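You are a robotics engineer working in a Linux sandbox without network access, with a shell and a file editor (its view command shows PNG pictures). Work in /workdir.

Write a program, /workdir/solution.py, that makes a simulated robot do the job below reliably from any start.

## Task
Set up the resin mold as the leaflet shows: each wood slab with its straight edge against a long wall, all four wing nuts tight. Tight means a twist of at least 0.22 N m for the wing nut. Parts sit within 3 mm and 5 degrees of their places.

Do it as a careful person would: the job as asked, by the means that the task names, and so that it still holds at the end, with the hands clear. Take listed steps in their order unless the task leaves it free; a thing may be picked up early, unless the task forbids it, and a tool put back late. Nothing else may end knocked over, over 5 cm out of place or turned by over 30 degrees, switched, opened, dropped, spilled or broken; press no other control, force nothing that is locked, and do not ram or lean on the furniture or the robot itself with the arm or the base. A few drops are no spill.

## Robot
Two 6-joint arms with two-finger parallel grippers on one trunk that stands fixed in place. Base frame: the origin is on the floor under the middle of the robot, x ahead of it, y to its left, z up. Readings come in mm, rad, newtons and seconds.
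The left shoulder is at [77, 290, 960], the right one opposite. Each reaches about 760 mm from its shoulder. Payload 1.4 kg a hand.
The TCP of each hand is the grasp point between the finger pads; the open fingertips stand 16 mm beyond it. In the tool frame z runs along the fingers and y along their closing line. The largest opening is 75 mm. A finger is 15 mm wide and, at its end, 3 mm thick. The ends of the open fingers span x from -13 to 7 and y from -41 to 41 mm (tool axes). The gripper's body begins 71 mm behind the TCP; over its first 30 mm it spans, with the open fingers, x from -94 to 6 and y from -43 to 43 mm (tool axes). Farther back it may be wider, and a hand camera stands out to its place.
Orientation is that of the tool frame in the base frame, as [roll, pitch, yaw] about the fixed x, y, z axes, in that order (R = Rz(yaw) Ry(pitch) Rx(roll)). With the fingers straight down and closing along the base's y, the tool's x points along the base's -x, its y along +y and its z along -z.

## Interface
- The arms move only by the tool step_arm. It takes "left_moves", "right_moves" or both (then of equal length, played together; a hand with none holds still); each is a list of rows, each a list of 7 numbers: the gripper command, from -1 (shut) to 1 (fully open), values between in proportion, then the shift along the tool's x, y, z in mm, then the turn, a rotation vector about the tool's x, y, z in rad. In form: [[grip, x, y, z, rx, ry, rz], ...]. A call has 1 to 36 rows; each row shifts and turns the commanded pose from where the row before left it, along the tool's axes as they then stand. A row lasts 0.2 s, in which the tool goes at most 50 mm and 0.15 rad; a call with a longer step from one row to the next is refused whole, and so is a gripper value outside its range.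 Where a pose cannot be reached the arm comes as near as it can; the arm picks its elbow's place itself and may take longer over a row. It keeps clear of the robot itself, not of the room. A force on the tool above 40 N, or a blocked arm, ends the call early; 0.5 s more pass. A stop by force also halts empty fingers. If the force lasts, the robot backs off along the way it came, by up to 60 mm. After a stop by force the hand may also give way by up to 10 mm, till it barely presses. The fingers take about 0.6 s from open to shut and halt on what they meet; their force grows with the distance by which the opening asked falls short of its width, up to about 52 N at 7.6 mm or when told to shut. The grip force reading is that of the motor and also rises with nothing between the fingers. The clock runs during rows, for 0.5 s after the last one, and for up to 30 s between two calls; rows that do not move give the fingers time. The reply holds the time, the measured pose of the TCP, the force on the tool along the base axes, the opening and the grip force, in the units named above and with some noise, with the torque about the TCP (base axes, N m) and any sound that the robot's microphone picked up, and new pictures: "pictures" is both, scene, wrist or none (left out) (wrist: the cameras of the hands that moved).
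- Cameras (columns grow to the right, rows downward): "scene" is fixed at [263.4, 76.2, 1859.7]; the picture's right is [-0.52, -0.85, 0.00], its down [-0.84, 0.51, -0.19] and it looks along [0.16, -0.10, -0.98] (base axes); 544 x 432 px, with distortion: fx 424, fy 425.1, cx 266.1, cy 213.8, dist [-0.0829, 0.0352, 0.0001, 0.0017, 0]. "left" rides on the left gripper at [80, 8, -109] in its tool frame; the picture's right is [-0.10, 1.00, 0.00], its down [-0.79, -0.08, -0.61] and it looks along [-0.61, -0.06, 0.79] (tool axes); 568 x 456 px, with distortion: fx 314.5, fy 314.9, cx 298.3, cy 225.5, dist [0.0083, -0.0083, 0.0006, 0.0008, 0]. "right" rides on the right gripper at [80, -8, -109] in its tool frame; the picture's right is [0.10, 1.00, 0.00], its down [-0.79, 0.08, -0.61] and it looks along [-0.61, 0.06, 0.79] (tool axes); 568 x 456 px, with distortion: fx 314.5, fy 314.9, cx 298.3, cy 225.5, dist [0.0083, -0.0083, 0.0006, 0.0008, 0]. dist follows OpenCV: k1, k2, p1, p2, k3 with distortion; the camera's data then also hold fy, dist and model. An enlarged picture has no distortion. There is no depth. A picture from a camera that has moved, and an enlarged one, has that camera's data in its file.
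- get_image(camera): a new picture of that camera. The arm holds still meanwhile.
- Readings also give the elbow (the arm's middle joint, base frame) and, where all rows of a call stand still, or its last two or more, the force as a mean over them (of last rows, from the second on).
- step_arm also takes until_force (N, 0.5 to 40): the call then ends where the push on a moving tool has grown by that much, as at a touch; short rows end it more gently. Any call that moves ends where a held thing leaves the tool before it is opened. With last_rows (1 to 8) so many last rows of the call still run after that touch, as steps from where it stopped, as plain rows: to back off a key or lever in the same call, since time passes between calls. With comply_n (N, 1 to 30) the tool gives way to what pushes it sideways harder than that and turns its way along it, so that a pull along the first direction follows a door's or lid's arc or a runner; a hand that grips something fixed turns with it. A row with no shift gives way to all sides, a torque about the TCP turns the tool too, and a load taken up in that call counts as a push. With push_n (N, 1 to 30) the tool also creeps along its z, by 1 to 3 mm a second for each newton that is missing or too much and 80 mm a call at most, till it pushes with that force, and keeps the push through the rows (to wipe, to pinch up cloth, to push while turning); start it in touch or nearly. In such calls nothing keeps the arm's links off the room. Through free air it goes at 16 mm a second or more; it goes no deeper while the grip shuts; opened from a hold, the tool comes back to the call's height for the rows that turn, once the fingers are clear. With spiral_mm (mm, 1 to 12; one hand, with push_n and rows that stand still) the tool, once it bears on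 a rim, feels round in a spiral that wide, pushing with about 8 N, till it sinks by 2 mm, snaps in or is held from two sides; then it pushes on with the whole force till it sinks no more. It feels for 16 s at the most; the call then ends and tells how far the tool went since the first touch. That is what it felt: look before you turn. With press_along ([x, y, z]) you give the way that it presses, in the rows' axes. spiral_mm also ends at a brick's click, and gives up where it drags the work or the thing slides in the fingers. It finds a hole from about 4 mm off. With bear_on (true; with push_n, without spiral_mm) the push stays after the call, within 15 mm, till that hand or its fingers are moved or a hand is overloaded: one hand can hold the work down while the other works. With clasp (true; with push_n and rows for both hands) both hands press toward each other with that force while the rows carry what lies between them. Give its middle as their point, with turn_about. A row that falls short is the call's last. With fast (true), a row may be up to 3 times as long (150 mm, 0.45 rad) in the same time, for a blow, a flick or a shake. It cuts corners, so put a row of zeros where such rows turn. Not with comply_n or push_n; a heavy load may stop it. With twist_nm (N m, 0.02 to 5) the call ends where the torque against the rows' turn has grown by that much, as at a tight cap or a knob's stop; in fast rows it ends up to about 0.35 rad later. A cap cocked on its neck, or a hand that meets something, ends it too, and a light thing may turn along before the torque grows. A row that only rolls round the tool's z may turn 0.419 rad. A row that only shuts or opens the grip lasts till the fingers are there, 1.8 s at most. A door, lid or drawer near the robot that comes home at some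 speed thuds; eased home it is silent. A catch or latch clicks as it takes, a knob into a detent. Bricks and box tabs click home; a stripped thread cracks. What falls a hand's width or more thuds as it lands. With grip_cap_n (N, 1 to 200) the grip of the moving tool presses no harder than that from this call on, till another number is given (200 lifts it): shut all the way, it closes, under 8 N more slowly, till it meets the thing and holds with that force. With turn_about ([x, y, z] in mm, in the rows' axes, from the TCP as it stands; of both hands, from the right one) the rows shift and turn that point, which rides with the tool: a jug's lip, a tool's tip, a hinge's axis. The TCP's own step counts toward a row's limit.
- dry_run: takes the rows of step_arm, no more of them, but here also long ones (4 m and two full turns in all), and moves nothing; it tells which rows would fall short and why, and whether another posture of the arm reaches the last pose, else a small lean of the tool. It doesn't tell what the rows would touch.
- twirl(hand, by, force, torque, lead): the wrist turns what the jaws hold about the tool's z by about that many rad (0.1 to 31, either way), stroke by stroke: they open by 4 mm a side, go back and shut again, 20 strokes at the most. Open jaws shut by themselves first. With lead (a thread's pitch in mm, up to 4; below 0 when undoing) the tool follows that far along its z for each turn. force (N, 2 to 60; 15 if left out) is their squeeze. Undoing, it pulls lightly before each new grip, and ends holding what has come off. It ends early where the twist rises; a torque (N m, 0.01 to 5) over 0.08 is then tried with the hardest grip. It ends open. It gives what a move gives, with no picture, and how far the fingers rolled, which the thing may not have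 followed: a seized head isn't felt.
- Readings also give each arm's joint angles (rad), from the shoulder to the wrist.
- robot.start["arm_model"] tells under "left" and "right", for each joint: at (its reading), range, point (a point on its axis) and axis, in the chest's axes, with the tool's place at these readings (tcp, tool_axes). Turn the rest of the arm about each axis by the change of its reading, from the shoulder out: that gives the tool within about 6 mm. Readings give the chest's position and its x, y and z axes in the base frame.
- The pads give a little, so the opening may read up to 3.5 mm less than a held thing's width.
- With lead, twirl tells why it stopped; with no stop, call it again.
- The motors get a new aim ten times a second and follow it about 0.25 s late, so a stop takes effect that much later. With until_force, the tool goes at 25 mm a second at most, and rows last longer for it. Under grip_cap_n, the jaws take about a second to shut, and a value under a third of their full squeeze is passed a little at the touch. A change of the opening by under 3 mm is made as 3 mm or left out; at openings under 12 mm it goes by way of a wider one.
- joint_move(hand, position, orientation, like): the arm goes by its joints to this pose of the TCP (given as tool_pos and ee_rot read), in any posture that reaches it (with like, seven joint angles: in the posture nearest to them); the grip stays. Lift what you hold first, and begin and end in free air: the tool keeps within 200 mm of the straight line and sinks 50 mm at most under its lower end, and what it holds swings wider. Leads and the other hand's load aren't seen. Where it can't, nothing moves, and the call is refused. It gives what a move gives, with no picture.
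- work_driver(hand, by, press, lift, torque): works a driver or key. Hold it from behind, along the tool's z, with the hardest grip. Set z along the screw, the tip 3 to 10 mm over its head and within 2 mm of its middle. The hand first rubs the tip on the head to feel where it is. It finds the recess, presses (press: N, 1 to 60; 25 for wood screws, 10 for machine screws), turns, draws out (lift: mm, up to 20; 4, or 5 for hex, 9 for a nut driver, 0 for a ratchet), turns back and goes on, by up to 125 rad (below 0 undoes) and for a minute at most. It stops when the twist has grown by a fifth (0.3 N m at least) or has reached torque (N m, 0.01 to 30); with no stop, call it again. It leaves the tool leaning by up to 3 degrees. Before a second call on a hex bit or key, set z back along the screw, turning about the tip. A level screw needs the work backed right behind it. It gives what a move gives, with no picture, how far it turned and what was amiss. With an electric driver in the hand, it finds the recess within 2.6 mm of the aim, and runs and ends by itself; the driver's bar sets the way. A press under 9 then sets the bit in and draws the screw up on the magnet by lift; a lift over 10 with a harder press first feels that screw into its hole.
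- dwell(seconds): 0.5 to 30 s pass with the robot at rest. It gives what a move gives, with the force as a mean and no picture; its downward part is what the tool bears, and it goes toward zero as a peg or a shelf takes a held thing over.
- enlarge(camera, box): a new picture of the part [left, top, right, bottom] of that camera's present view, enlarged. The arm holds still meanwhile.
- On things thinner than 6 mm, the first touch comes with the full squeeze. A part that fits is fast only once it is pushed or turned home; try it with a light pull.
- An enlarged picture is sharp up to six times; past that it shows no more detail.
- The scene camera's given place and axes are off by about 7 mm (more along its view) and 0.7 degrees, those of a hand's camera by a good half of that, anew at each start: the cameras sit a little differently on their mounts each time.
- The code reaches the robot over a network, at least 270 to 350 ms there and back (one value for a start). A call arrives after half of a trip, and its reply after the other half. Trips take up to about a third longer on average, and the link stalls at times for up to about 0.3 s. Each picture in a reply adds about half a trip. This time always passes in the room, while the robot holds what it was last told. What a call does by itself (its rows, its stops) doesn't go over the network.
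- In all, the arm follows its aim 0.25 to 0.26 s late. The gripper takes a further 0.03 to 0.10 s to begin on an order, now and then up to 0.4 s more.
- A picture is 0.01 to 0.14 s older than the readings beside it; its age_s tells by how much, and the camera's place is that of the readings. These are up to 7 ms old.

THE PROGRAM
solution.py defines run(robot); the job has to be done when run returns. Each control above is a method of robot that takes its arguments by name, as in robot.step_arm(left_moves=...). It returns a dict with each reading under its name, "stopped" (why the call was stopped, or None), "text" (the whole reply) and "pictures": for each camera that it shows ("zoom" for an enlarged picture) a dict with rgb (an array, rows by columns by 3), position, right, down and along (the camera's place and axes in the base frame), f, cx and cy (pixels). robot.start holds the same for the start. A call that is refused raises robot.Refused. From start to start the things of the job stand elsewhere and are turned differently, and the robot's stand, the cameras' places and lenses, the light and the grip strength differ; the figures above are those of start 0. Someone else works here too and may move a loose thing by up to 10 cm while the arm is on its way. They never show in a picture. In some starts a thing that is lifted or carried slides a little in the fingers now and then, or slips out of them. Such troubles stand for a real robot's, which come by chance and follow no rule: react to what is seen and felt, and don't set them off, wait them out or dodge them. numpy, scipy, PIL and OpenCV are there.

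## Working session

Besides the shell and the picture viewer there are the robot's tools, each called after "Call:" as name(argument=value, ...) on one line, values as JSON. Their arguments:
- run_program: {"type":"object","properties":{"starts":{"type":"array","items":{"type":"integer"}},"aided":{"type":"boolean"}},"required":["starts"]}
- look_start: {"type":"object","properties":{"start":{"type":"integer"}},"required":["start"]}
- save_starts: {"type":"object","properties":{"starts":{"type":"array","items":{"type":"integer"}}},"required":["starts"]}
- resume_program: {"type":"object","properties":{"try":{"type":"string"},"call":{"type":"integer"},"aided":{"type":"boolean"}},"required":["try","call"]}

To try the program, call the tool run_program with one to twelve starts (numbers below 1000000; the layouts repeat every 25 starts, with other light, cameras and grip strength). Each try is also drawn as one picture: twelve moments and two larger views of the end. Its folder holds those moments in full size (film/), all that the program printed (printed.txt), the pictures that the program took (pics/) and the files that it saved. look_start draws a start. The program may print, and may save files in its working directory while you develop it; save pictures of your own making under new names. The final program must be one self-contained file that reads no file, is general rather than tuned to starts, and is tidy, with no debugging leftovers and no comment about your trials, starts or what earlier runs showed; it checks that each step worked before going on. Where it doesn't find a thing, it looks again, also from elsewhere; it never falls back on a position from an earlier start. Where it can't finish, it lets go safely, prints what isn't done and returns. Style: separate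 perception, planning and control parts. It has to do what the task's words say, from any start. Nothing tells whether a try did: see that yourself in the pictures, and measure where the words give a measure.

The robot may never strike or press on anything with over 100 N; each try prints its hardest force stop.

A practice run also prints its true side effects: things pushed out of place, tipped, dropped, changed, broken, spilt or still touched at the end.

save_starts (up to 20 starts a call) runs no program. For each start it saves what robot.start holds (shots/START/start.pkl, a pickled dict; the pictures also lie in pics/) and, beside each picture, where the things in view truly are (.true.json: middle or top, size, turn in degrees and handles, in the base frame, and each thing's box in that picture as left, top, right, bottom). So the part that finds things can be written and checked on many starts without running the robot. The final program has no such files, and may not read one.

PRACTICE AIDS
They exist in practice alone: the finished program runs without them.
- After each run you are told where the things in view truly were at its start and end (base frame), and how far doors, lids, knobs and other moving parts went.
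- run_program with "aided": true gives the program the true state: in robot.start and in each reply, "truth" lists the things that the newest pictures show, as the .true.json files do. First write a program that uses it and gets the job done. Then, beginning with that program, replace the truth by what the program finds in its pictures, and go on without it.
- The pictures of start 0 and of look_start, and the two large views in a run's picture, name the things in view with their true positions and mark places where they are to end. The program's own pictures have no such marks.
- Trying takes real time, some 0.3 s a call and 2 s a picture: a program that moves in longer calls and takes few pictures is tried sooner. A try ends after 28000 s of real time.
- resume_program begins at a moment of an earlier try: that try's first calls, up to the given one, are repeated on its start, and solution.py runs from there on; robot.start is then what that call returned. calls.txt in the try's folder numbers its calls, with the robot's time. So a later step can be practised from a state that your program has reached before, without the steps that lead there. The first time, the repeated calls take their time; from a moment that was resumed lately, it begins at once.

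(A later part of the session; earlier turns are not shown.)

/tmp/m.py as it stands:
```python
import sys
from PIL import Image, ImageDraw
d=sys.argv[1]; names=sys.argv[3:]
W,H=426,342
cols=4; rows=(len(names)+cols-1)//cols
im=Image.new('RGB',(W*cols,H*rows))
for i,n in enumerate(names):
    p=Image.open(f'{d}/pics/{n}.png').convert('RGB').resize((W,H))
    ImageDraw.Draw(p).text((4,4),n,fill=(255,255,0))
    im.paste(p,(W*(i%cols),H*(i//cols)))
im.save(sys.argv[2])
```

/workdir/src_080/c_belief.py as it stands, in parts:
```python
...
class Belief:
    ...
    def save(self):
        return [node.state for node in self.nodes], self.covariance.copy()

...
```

View /tmp/a.png

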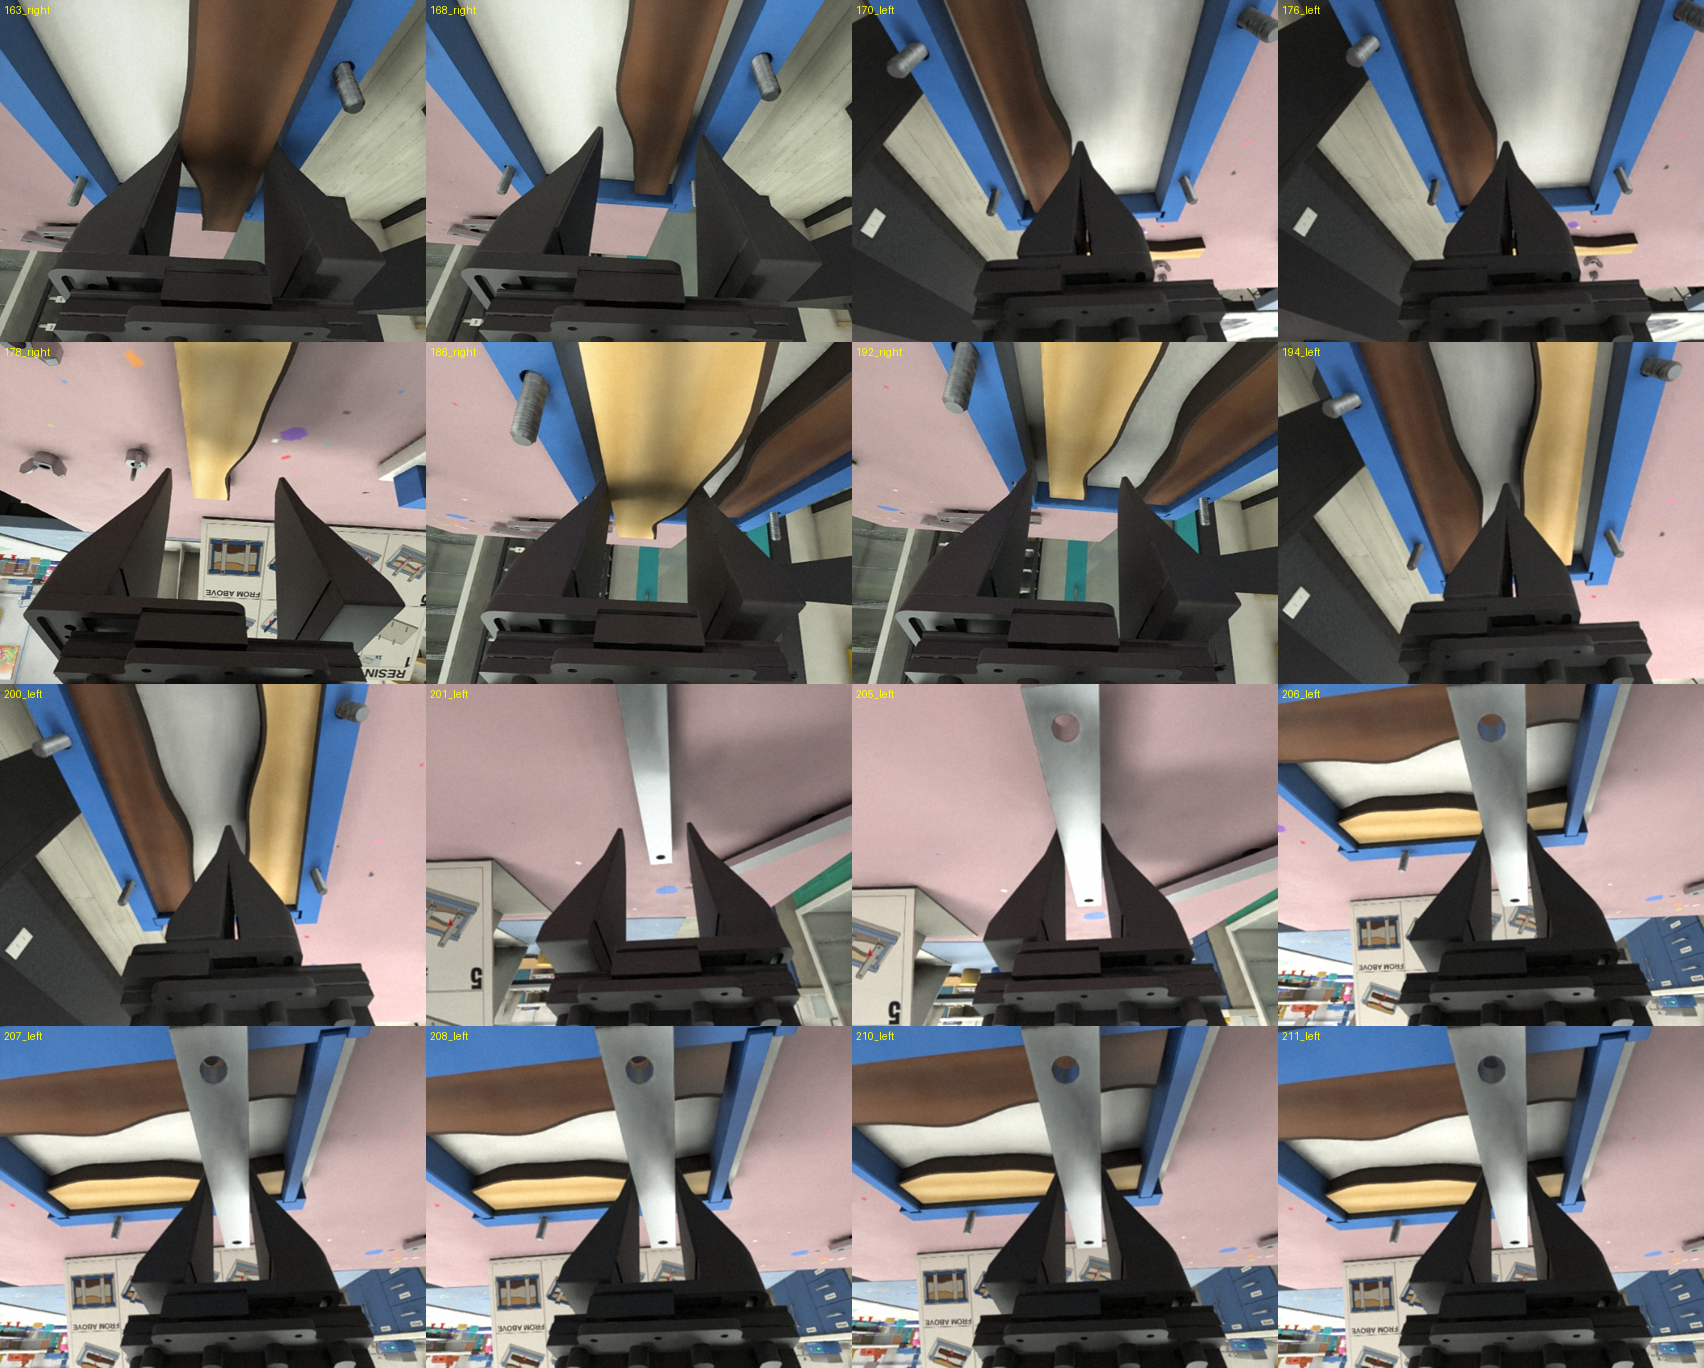

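View /tmp/b.png

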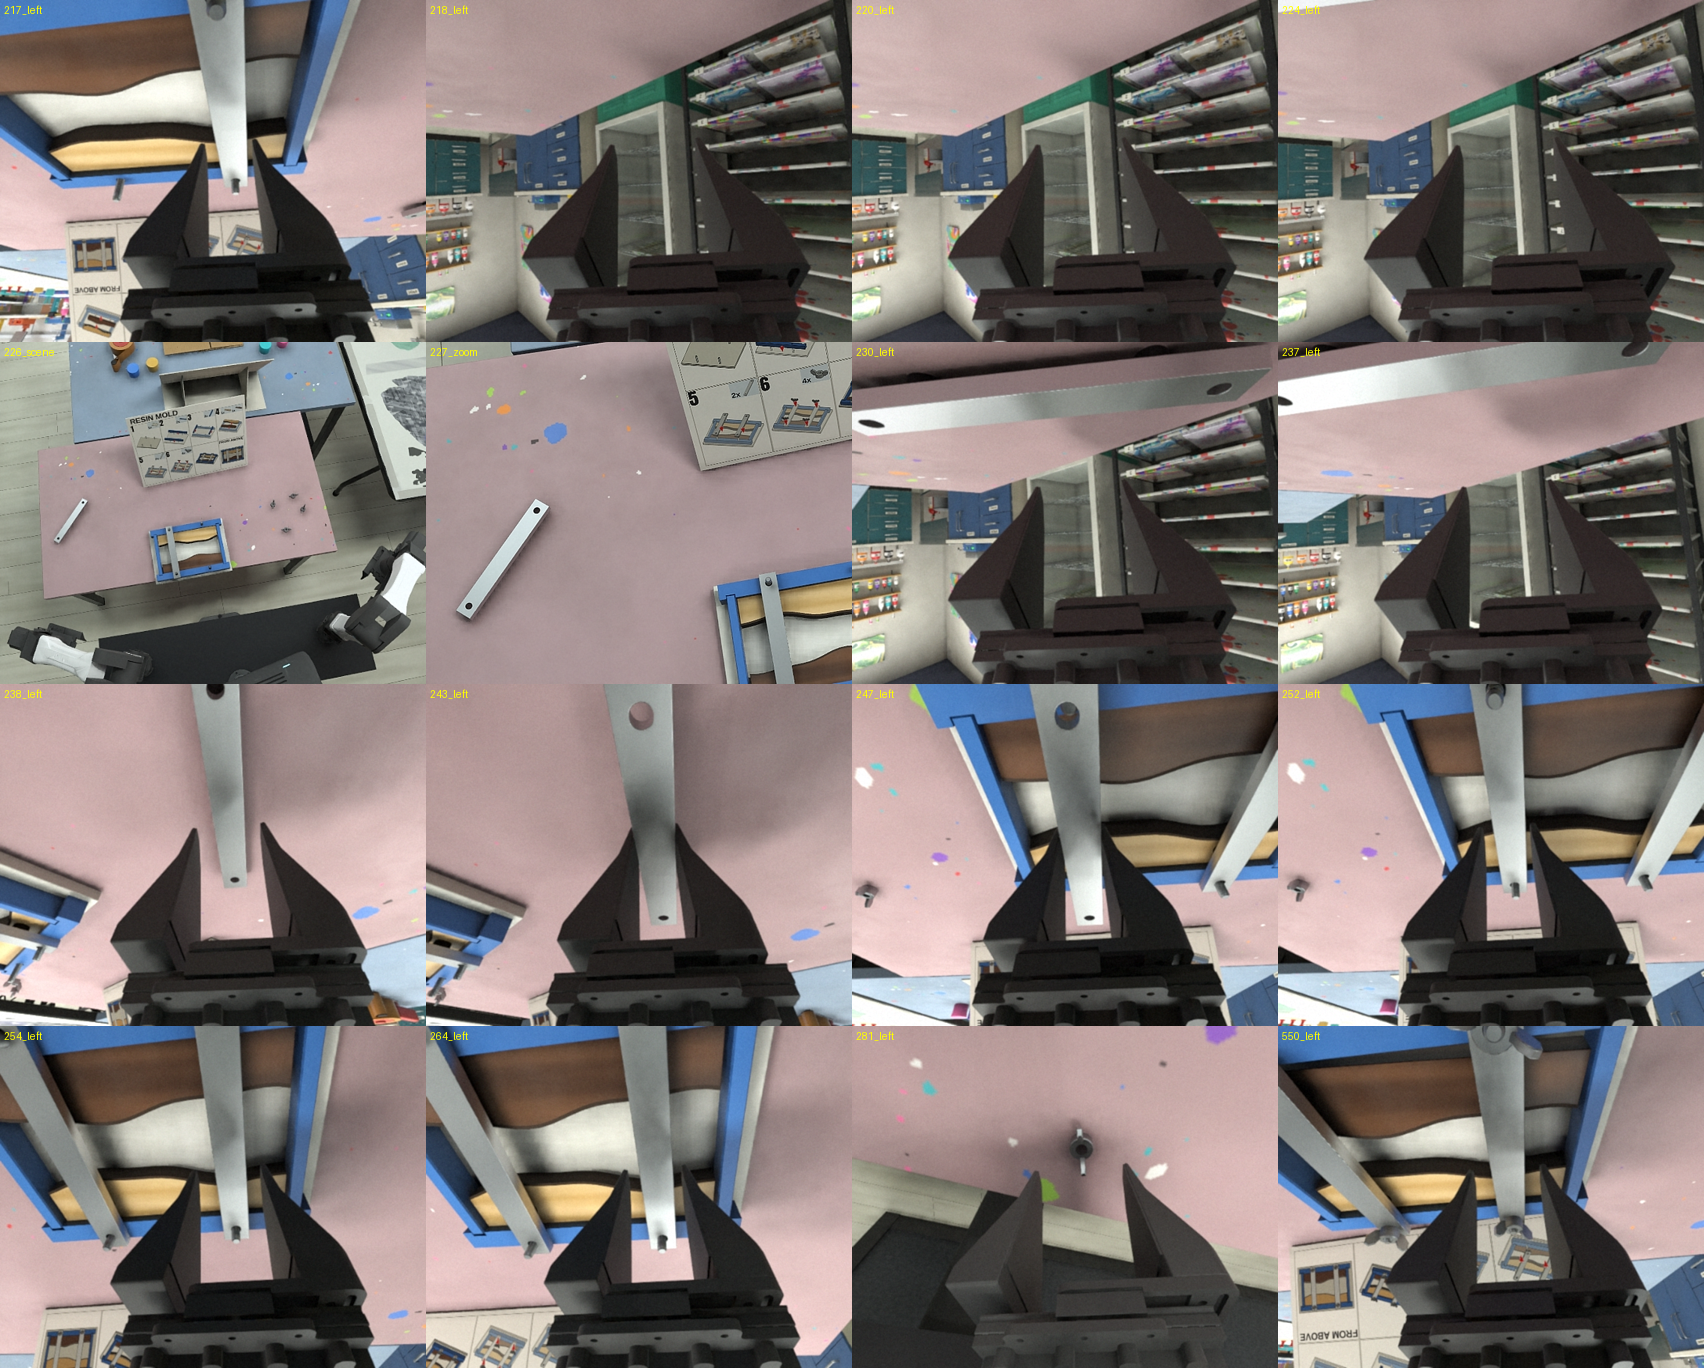

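```bash
cd /workdir; python /tmp/m.py runs/080_start327 /tmp/a.png 288_left 293_left 302_left 331_left 356_left 361_left 373_left 397_left 422_left 426_left 438_left 463_left 492_left 500_left 533_left 535_left
python /tmp/m.py runs/080_start327 /tmp/b.png 449_left 490_left 493_left 494_left 495_left 510_left 519_left 533_left 535_left 547_left 550_left; awk '{printf "%s:%s:%s  ", $1,$2,$4}' runs/080_start327/calls.txt | rev | cut -c1-1500 | rev
```

```text
bash: rev: command not found
bash: rev: command not found
```

View /tmp/a.png

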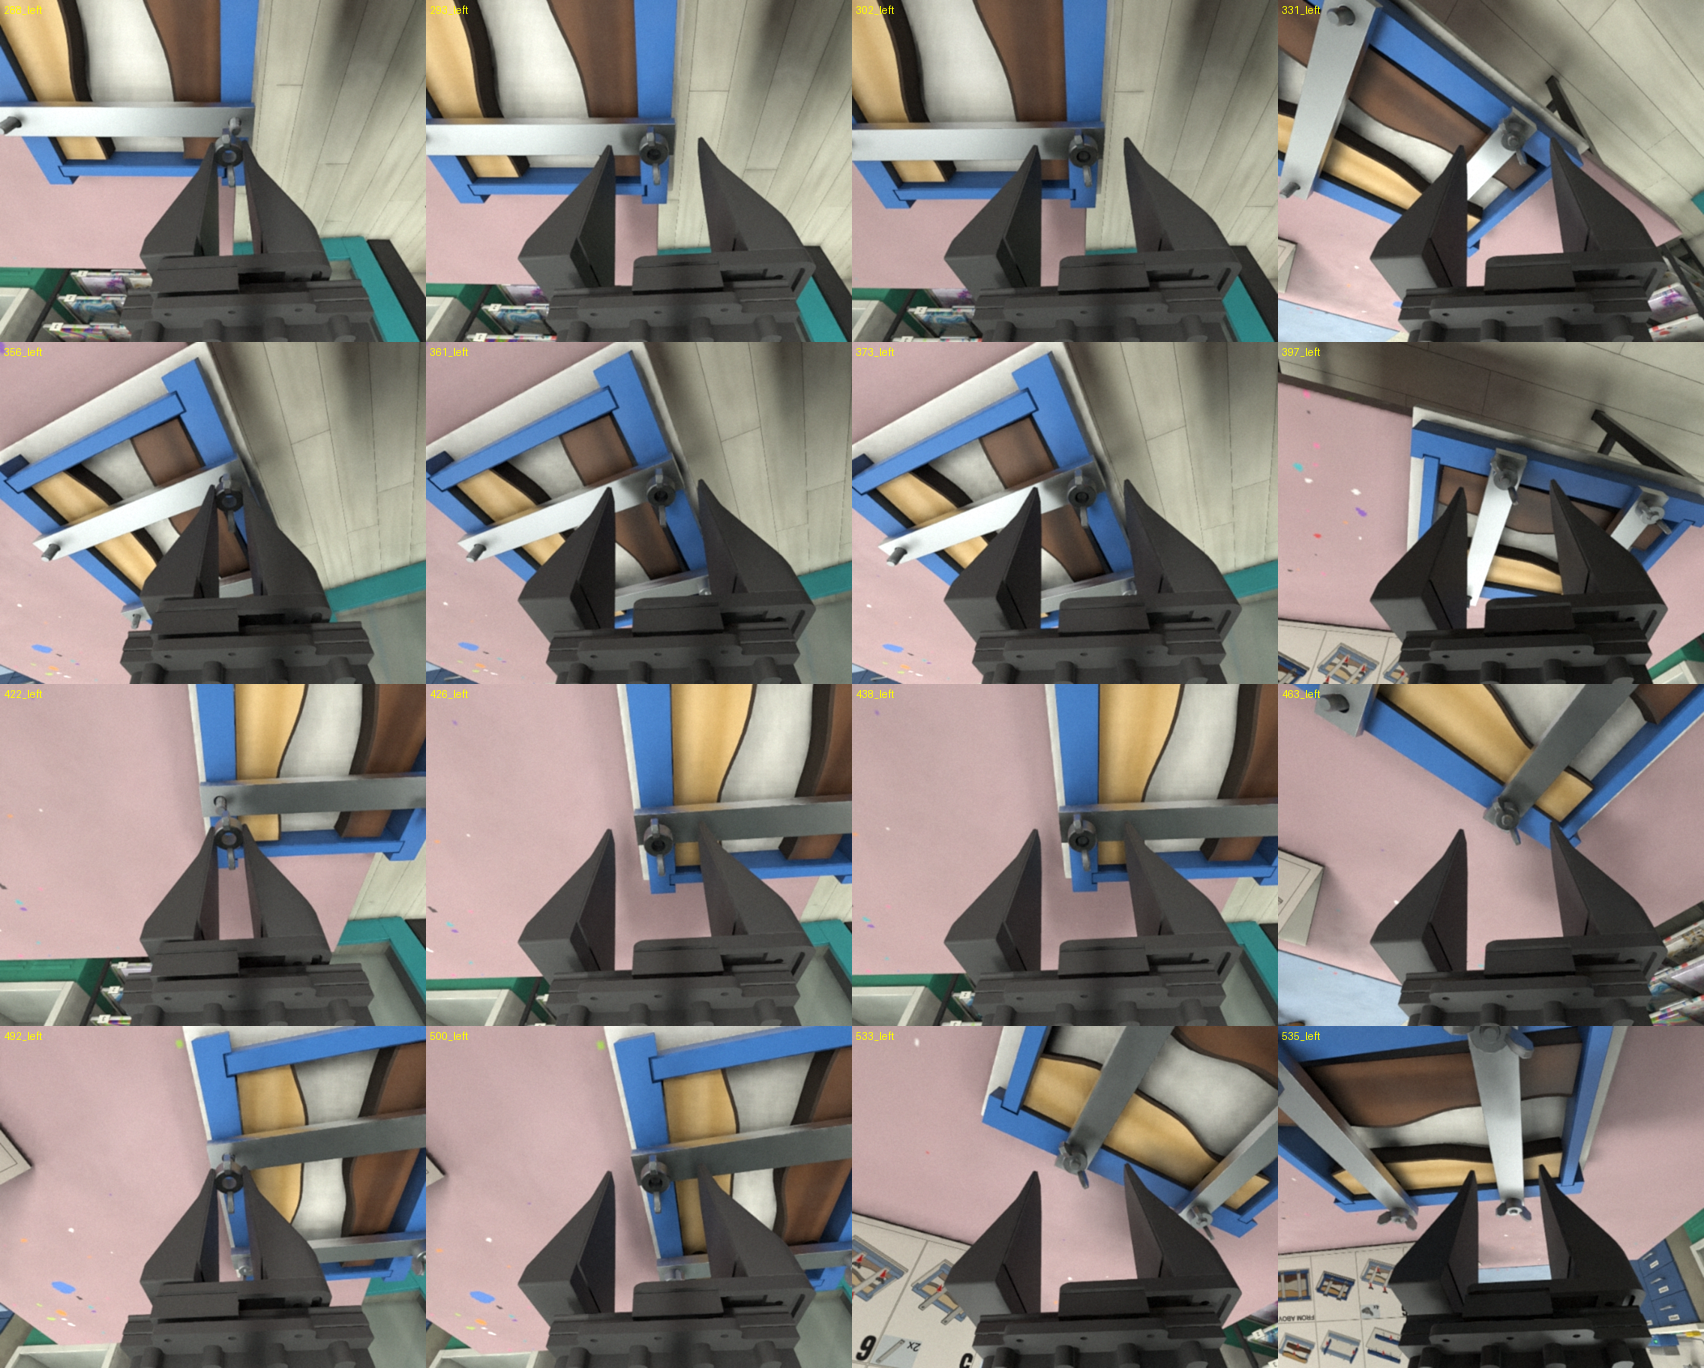

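View /tmp/b.png

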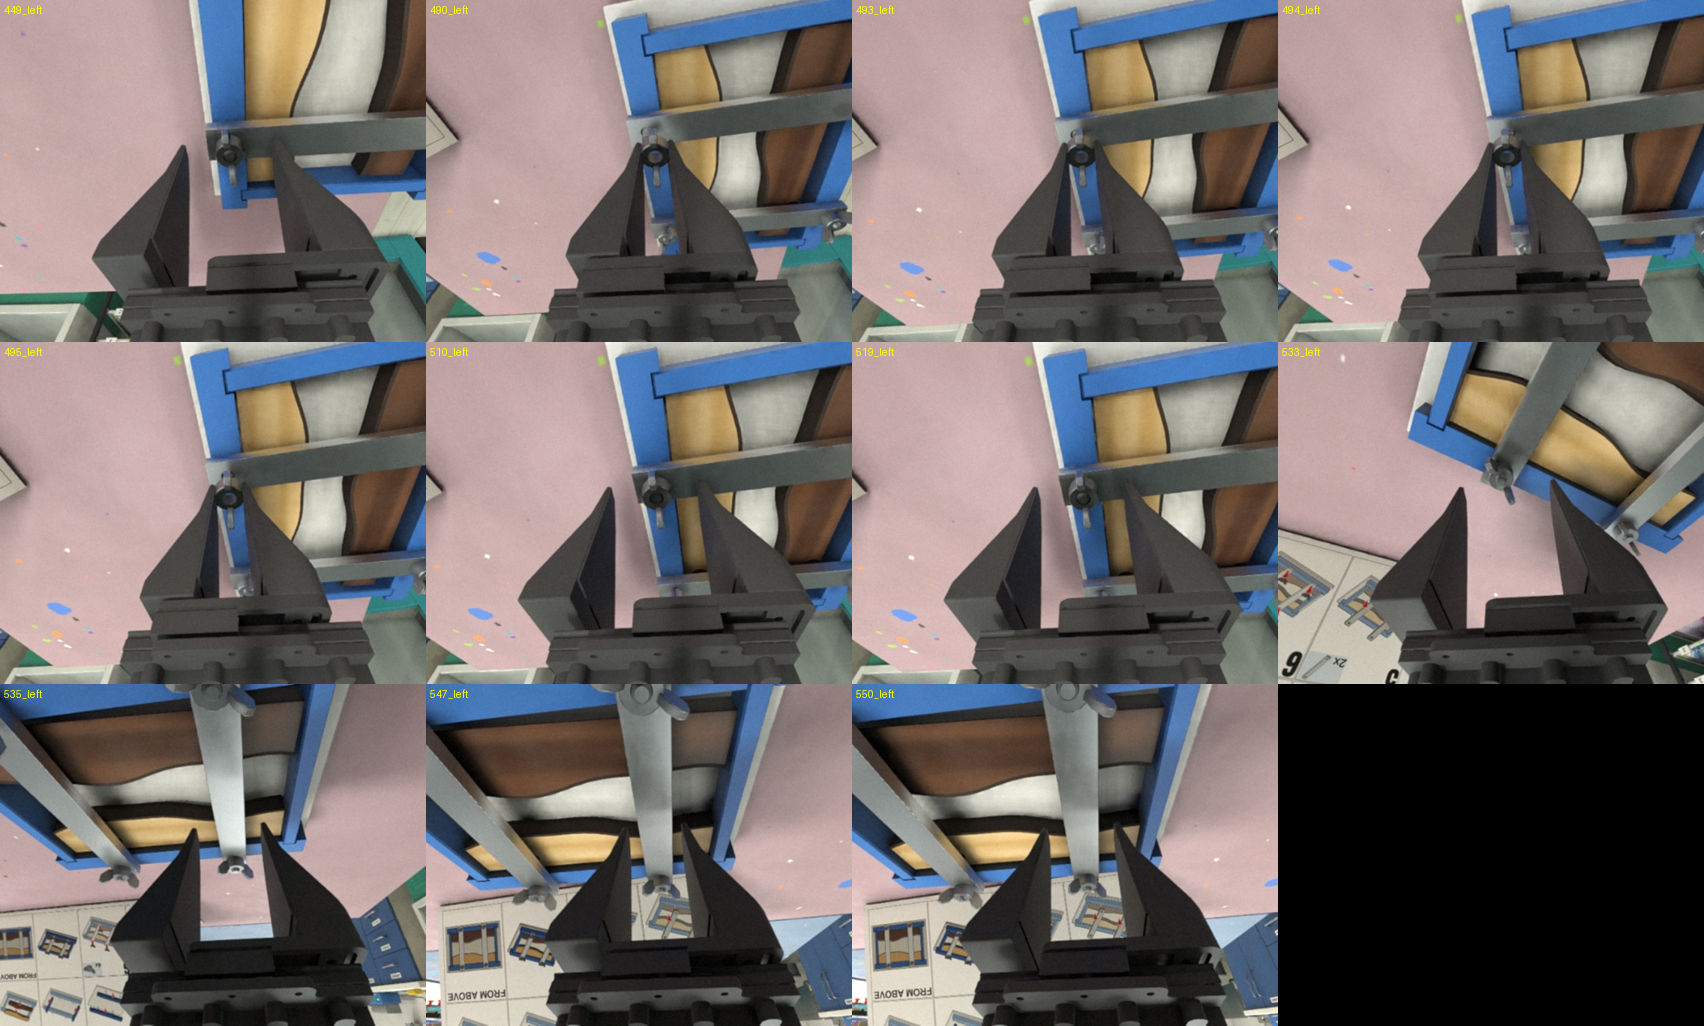

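```bash
cd /workdir; python - <<'E'
from PIL import Image, ImageDraw
d='runs/080_start327'
names='302_left 314_left 331_left 304_zoom 315_zoom 333_zoom'.split()
W,H=568,456
im=Image.new('RGB',(W*3,H*2))
for i,n in enumerate(names):
    p=Image.open(f'{d}/pics/{n}.png').convert('RGB').resize((W,H))
    ImageDraw.Draw(p).text((4,4),n,fill=(255,255,0))
    im.paste(p,(W*(i%3),H*(i//3)))
im.save('/tmp/a.png')
E
cat src/b_models.py | sed -n 1,260p
```

```text
# ======================================================================================
# Models of the parts
# ======================================================================================
STUD_X, STUD_Y, STUD_RADIUS, STUD_TOP = 60.0, 81.0, 4.0, 65.0
STUDS = [(sx * STUD_X, sy * STUD_Y) for sy in (-1, 1) for sx in (-1, 1)]
PLATE_TOP, WALL_HEIGHT = 15.0, 26.0
NOTCH_X, NOTCH_WIDTH, NOTCH_DEPTH = 116.0, 13.2, 5.0
FEET, FOOT_RADIUS, FOOT_HEIGHT = (-52.5, 52.5), 7.5, 8.0  # under a clamp bar
BARK = 2.2  # by how much a slab's underside is wider than its top
# An edge bounds the top face, bounds the part's hue, has its darker side inside, or none of these.
FACE_EDGE, HUE_EDGE, DARK_EDGE, ANY_EDGE = range(4)


class Shape:
    """A part as the cameras see it: a top face with holes, over a solid body.

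    Its x runs along its length and its z up from its underside; fingertips grip it down to the tip height.
    A part on its side or back has a shape of its own: kind is then its usual shape, righted the one that a
    quarter turn toward that gives, and upright the pose of the righted shape in this one's axes.
    """
    slack = 0.6  # pixels by which an edge may show off its place
    lookalike = 0.11  # by how much it must fit better than the usual shape does, to be believed

    def __init__(self, name, colour, outline, height, tip_height, holes=(), footprint=None, period=2 * np.pi,
                 righted=None, upright=np.eye(4)):
        self.name, self.colour, self.height, self.tip_height, self.period = name, colour, height, tip_height, period
        self.kind, self.righted, self.upright = righted.kind if righted else self, righted, upright
        self.outline, self.holes = np.asarray(outline, float), holes
        self.footprint = self.outline if footprint is None else footprint
        self.length, self.width = np.ptp(self.footprint, axis=0)
        self.extras = self.make_extras()
        self.solids = [Solid(prism(self.footprint, 0, height))] + self.extras
        self.top = max(solid.corners[:, 2].max() for solid in self.solids)
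        self.rim, self.outward = self.make_rim()
        self.face = self.make_face()
        self.sole = at_height(along_line([*self.footprint, self.footprint[0]], 6.0)[0], 0)
        self.underside = np.vstack([self.sole, self.sole * 0.4])

    def make_extras(self):
        """The solids that stand out of the body."""
        return []

    def make_rim(self):
        points, directions = along_line([*self.outline, self.outline[0]], 1.5)
        normals = directions[:, ::-1] * [1, -1]
        ring = circle(0, 0, 1, 28)
        for x, y, radius in self.holes:
            points, normals = np.vstack([points, ring * radius + [x, y]]), np.vstack([normals, -ring])
        return at_height(points, self.height), at_height(normals, 0)

    def make_face(self):
        step = max(1.2, np.sqrt(self.length * self.width / 250))
        xs, ys = (np.arange(-size / 2 + step / 2, size / 2, step) for size in (self.length, self.width))
        contour = self.outline.astype(np.float32)
        inside = [(x, y) for x in xs for y in ys
                  if cv2.pointPolygonTest(contour, (x, y), True) > 1.0
                  and all(np.hypot(x - hx, y - hy) > r + 1.0 for hx, hy, r in self.holes)]
        return at_height(inside, self.height)

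    def sides(self, x):
        """Where the two long sides are that pads at this x meet."""
        points = along_line([*self.footprint, self.footprint[0]], 1.0)[0]
        ys = points[np.abs(points[:, 0] - x) < 7, 1]
        return ys.min(), ys.max()

    def edges(self, eye):
        """Points on the edges that show from the eye, with their directions, outward ways and kinds."""
        shown = np.ones(len(self.rim), bool)
        for solid in self.extras:
            shown &= ~solid.hides(eye, self.rim, 0.7)
        return self.rim[shown], np.cross(UP, self.outward[shown]), self.outward[shown], np.full(shown.sum(), FACE_EDGE)

    def swell(self, _eye):
        """By about how many mm all its edges together may show too far out or in."""
        return 0.0


def joined(*edge_sets):
    return tuple(np.concatenate(column) for column in zip(*edge_sets))


def placed(edges, frame):
    points, directions, outward, kinds = edges
    return apply(frame, points), directions @ frame[:3, :3].T, outward @ frame[:3, :3].T, kinds


def unhidden(edges, eye, solids):
    shown = ~np.any([solid.hides(eye, edges[0], -0.3) for solid in solids], axis=0)
    return [column[shown] for column in edges]


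def ring_edges(x, radius, kind):
    """A circle in the plane of the underside."""
    outward = at_height(circle(0, 0, 1, round(6 * radius)), 0)
    return radius * outward + [x, 0, 0], np.cross(UP, outward), outward, np.full(len(outward), kind)


def post_sides(x, y, radius, heights, eye, kind):
    """The two edges of an upright cylinder, seen from the eye."""
    ray = np.array([x, y]) - eye[:2]
    across = np.array([-ray[1], ray[0], 0]) / norm(ray)
    heights = heights if norm(ray) > 5 * radius else heights[:0]
    outward = np.repeat([across, -across], len(heights), axis=0)
    points = np.c_[np.tile([x, y], (len(outward), 1)), np.tile(heights, 2)] + radius * outward
    return points, np.tile(UP, (len(points), 1)), outward, np.full(len(points), kind)


class BaseShape(Shape):
    def make_extras(self):
        return [Solid(prism(circle(x, y, STUD_RADIUS), PLATE_TOP, STUD_TOP)) for x, y in STUDS]

    def edges(self, eye):
        heights = np.arange(PLATE_TOP + 4, STUD_TOP - 2.5, 1.5)
        return joined(super().edges(eye), *(post_sides(x, y, 3.85, heights, eye, DARK_EDGE) for x, y in STUDS))


class BevelledShape(Shape):
    """A block whose top edges are bevelled."""
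    BEVEL, slack = 1.0, 1.3

    def edges(self, eye):
        shoulder = self.rim + self.BEVEL * (self.outward - UP)
        distance = norm(eye - shoulder, axis=1, keepdims=True)
        side, bevel = (((eye - shoulder) / distance * way).sum(axis=1, keepdims=True)
                       for way in (self.outward, self.outward + UP))
        blurred = side * self.height < 0.003 * distance  # so narrow a side shows as one edge
        foot = shoulder * np.where(blurred, [1, 1, 0.5], [1, 1, 0])
        outer = np.where(side > 0, foot, np.where(bevel > 0, shoulder, self.rim))
        return joined((outer, np.cross(UP, self.outward), self.outward, np.full(len(outer), HUE_EDGE)),
                      [column[side[:, 0] > 0.15] for column in super().edges(eye)])

    def swell(self, eye):
        return np.clip(0.2 * (abs(eye[1]) - self.width / 2) - 0.3, 0, 0.5)  # a side that only just shows looks grey


class NutShape(Shape):
    HUB_RADIUS, WING_THICKNESS = 9.0, 3.3
    WING = np.array([(9, 2.1), (13, 3.3), (18.9, 10.4), (18.9, 16.8), (15.2, 19.1), (10.5, 16.5), (6.7, 10.2)])

    def make_extras(self):
        half = self.WING_THICKNESS / 2
        return [Solid([(side * x, y, z) for x, z in self.WING for y in (-half, half)]) for side in (-1, 1)]

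    def edges(self, eye):
        sets = [post_sides(0, 0, self.HUB_RADIUS, np.arange(1.5, 9, 1.0), eye, ANY_EDGE)]
        profile, directions = along_line(np.insert(self.WING, 1, 0, axis=1), 1.0)
        facets = directions[:, ::-1] * [1, 0, -1]
        for side, face in itertools.product((-1, 1), (-1, 1)):
            mirror = np.array([side, 1, 1])
            points = profile * mirror + [0, face * self.WING_THICKNESS / 2, 0]
            shown = (face * (eye - points)[:, 1] > 0) | (((eye - points) * facets * mirror).sum(axis=1) > 0)
            sets.append((points[shown], directions[shown] * mirror, facets[shown] * mirror,
                         np.full(shown.sum(), ANY_EDGE)))
        return joined(super().edges(eye), unhidden(joined(*sets), eye, self.solids))


class LyingNutShape(Shape):
    """A nut on its side, its top toward x: rolled about its axis, which dips."""

    def __init__(self, roll, dip):
        self.roll, self.dip = roll, dip
        upright = pose(rot_y(np.pi / 2 + dip) @ rot_z(np.pi / 2 + roll)) @ flat(0, 0, -10)
        lowest = min(apply(upright, solid.corners)[:, 2].min() for solid in NUT.solids)
        super().__init__(NUT.name, NUT.colour, rectangle(19.7, 36), 3.0, 1.1, righted=NUT,
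                         upright=raised(upright, -lowest))

    def make_extras(self):
        return [Solid(apply(self.upright, solid.corners)) for solid in self.kind.solids]

    def edges(self, eye):
        eye = apply(inv(self.upright), eye)
        underside = placed(joined(*(ring_edges(0, radius, ANY_EDGE) for radius in (4.35, 8.4))), flat(0, 0, -0.6))
        edges = joined(self.kind.edges(eye), underside)
        points, directions, outward, kinds = unhidden(edges, eye, self.kind.solids)
        return placed((points, directions, outward, np.full_like(kinds, ANY_EDGE)), self.upright)


class LyingBarShape(Shape):
    """A bar that lies on its side, its feet level."""

    def make_extras(self):
        feet = [prism(circle(x, 0, FOOT_RADIUS), 0, FOOT_HEIGHT) for x in FEET]
        return [Solid(apply(self.upright, foot)) for foot in feet]

    def edges(self, eye):
        below, sets = apply(inv(self.upright), eye), []
        for x in FEET:
            points, directions, outward, kinds = ring_edges(x, FOOT_RADIUS - 0.4, DARK_EDGE)
            outermost = (((below - points) * outward).sum(axis=1) > 0) != (below[2] < 0)
            sets.append([column[outermost] for column in (points, directions, outward - UP, kinds)])
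            sets.append(post_sides(x, 0, FOOT_RADIUS, np.arange(0.5, FOOT_HEIGHT, 1), below, DARK_EDGE))
        return joined(super().edges(eye), unhidden(placed(joined(*sets), self.upright), eye, self.solids[:1]))


class UpturnedBarShape(Shape):
    """A bar that lies with its feet up."""

    lookalike = -0.12

    def make_extras(self):
        return [Solid(prism(circle(x, 0, FOOT_RADIUS), self.height, self.height + FOOT_HEIGHT)) for x in FEET]

    def edges(self, eye):
        sets = [super().edges(eye)]
        for x in FEET:
            points, directions, outward, kinds = ring_edges(x, FOOT_RADIUS - 0.2, DARK_EDGE)
            far = ((eye - points) * outward).sum(axis=1) < 0
            sets.append((points + np.outer(self.height + FOOT_HEIGHT * far, UP), directions, outward, kinds))
        return joined(*sets)


class EdgewiseSlabShape(Shape):
    """A slab that stands on its straight edge, its top toward y."""

    def __init__(self, slab):
        upright = pose(rot_x(-np.pi / 2) @ rot_z(np.pi), (0, -slab.height / 2, slab.width / 2))
        super().__init__(slab.name, "bark", rectangle(slab.length, slab.height), slab.width, 12.0,
                         righted=slab, upright=upright)

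    def make_rim(self):
        points, outward = super().make_rim()
        xs, _, heights = apply(self.upright, at_height(self.kind.footprint[2:], 0)).T
        points[:, 2] = np.interp(points[:, 0], xs, heights) - BARK * (points[:, 1] / self.width + 0.5)
        return points, outward

    def edges(self, eye):
        directions = np.roll(self.rim, -1, axis=0) - self.rim
        near = ((eye - self.rim) * self.outward).sum(axis=1, keepdims=True) > 0
        points = np.where(near, self.rim * [1, 1, 0], self.rim)
        directions = np.where(near, np.cross(UP, self.outward), directions / norm(directions, axis=1, keepdims=True))
        return points, directions, self.outward, np.full(len(points), ANY_EDGE)


class UpturnedSlabShape(Shape):
    """A slab that lies with its top down."""

    lookalike = 0.02

    def __init__(self, edgewise):
        slab = edgewise.kind
        super().__init__(outline=slab.footprint[::-1] * [-1, 1], tip_height=slab.tip_height,
                         **rolled(edgewise, slab.height, slab.width / 2))


def rolled(shape, width, middle=WALL_HEIGHT / 2):
    """The arguments for a long shape of this width that is rolled onto its side, with y = 0 at this height of it."""
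    return dict(name=shape.name, colour=shape.kind.colour, height=width, righted=shape,
                upright=pose(rot_x(-np.pi / 2), (0, -middle, width / 2)))


def long_wall_outline():
    near, far, inner = NOTCH_X - NOTCH_WIDTH / 2, NOTCH_X + NOTCH_WIDTH / 2, 10.8 - NOTCH_DEPTH
    half = [(131.8, 10.8), (far, 10.8), (far, inner), (near, inner), (near, 10.8)]
    return [(-131.8, -10.8), (131.8, -10.8)] + half + [(-x, y) for x, y in half[::-1]]


def slab_shape(name, widths):
    """A slab from its widths at even steps; the straight edge is on its -y side."""
    xs, edge = np.linspace(108.2, -108.2, len(widths)), -(max(widths) + BARK) / 2
    wavy = np.c_[xs, edge + np.array(widths[::-1])]
```

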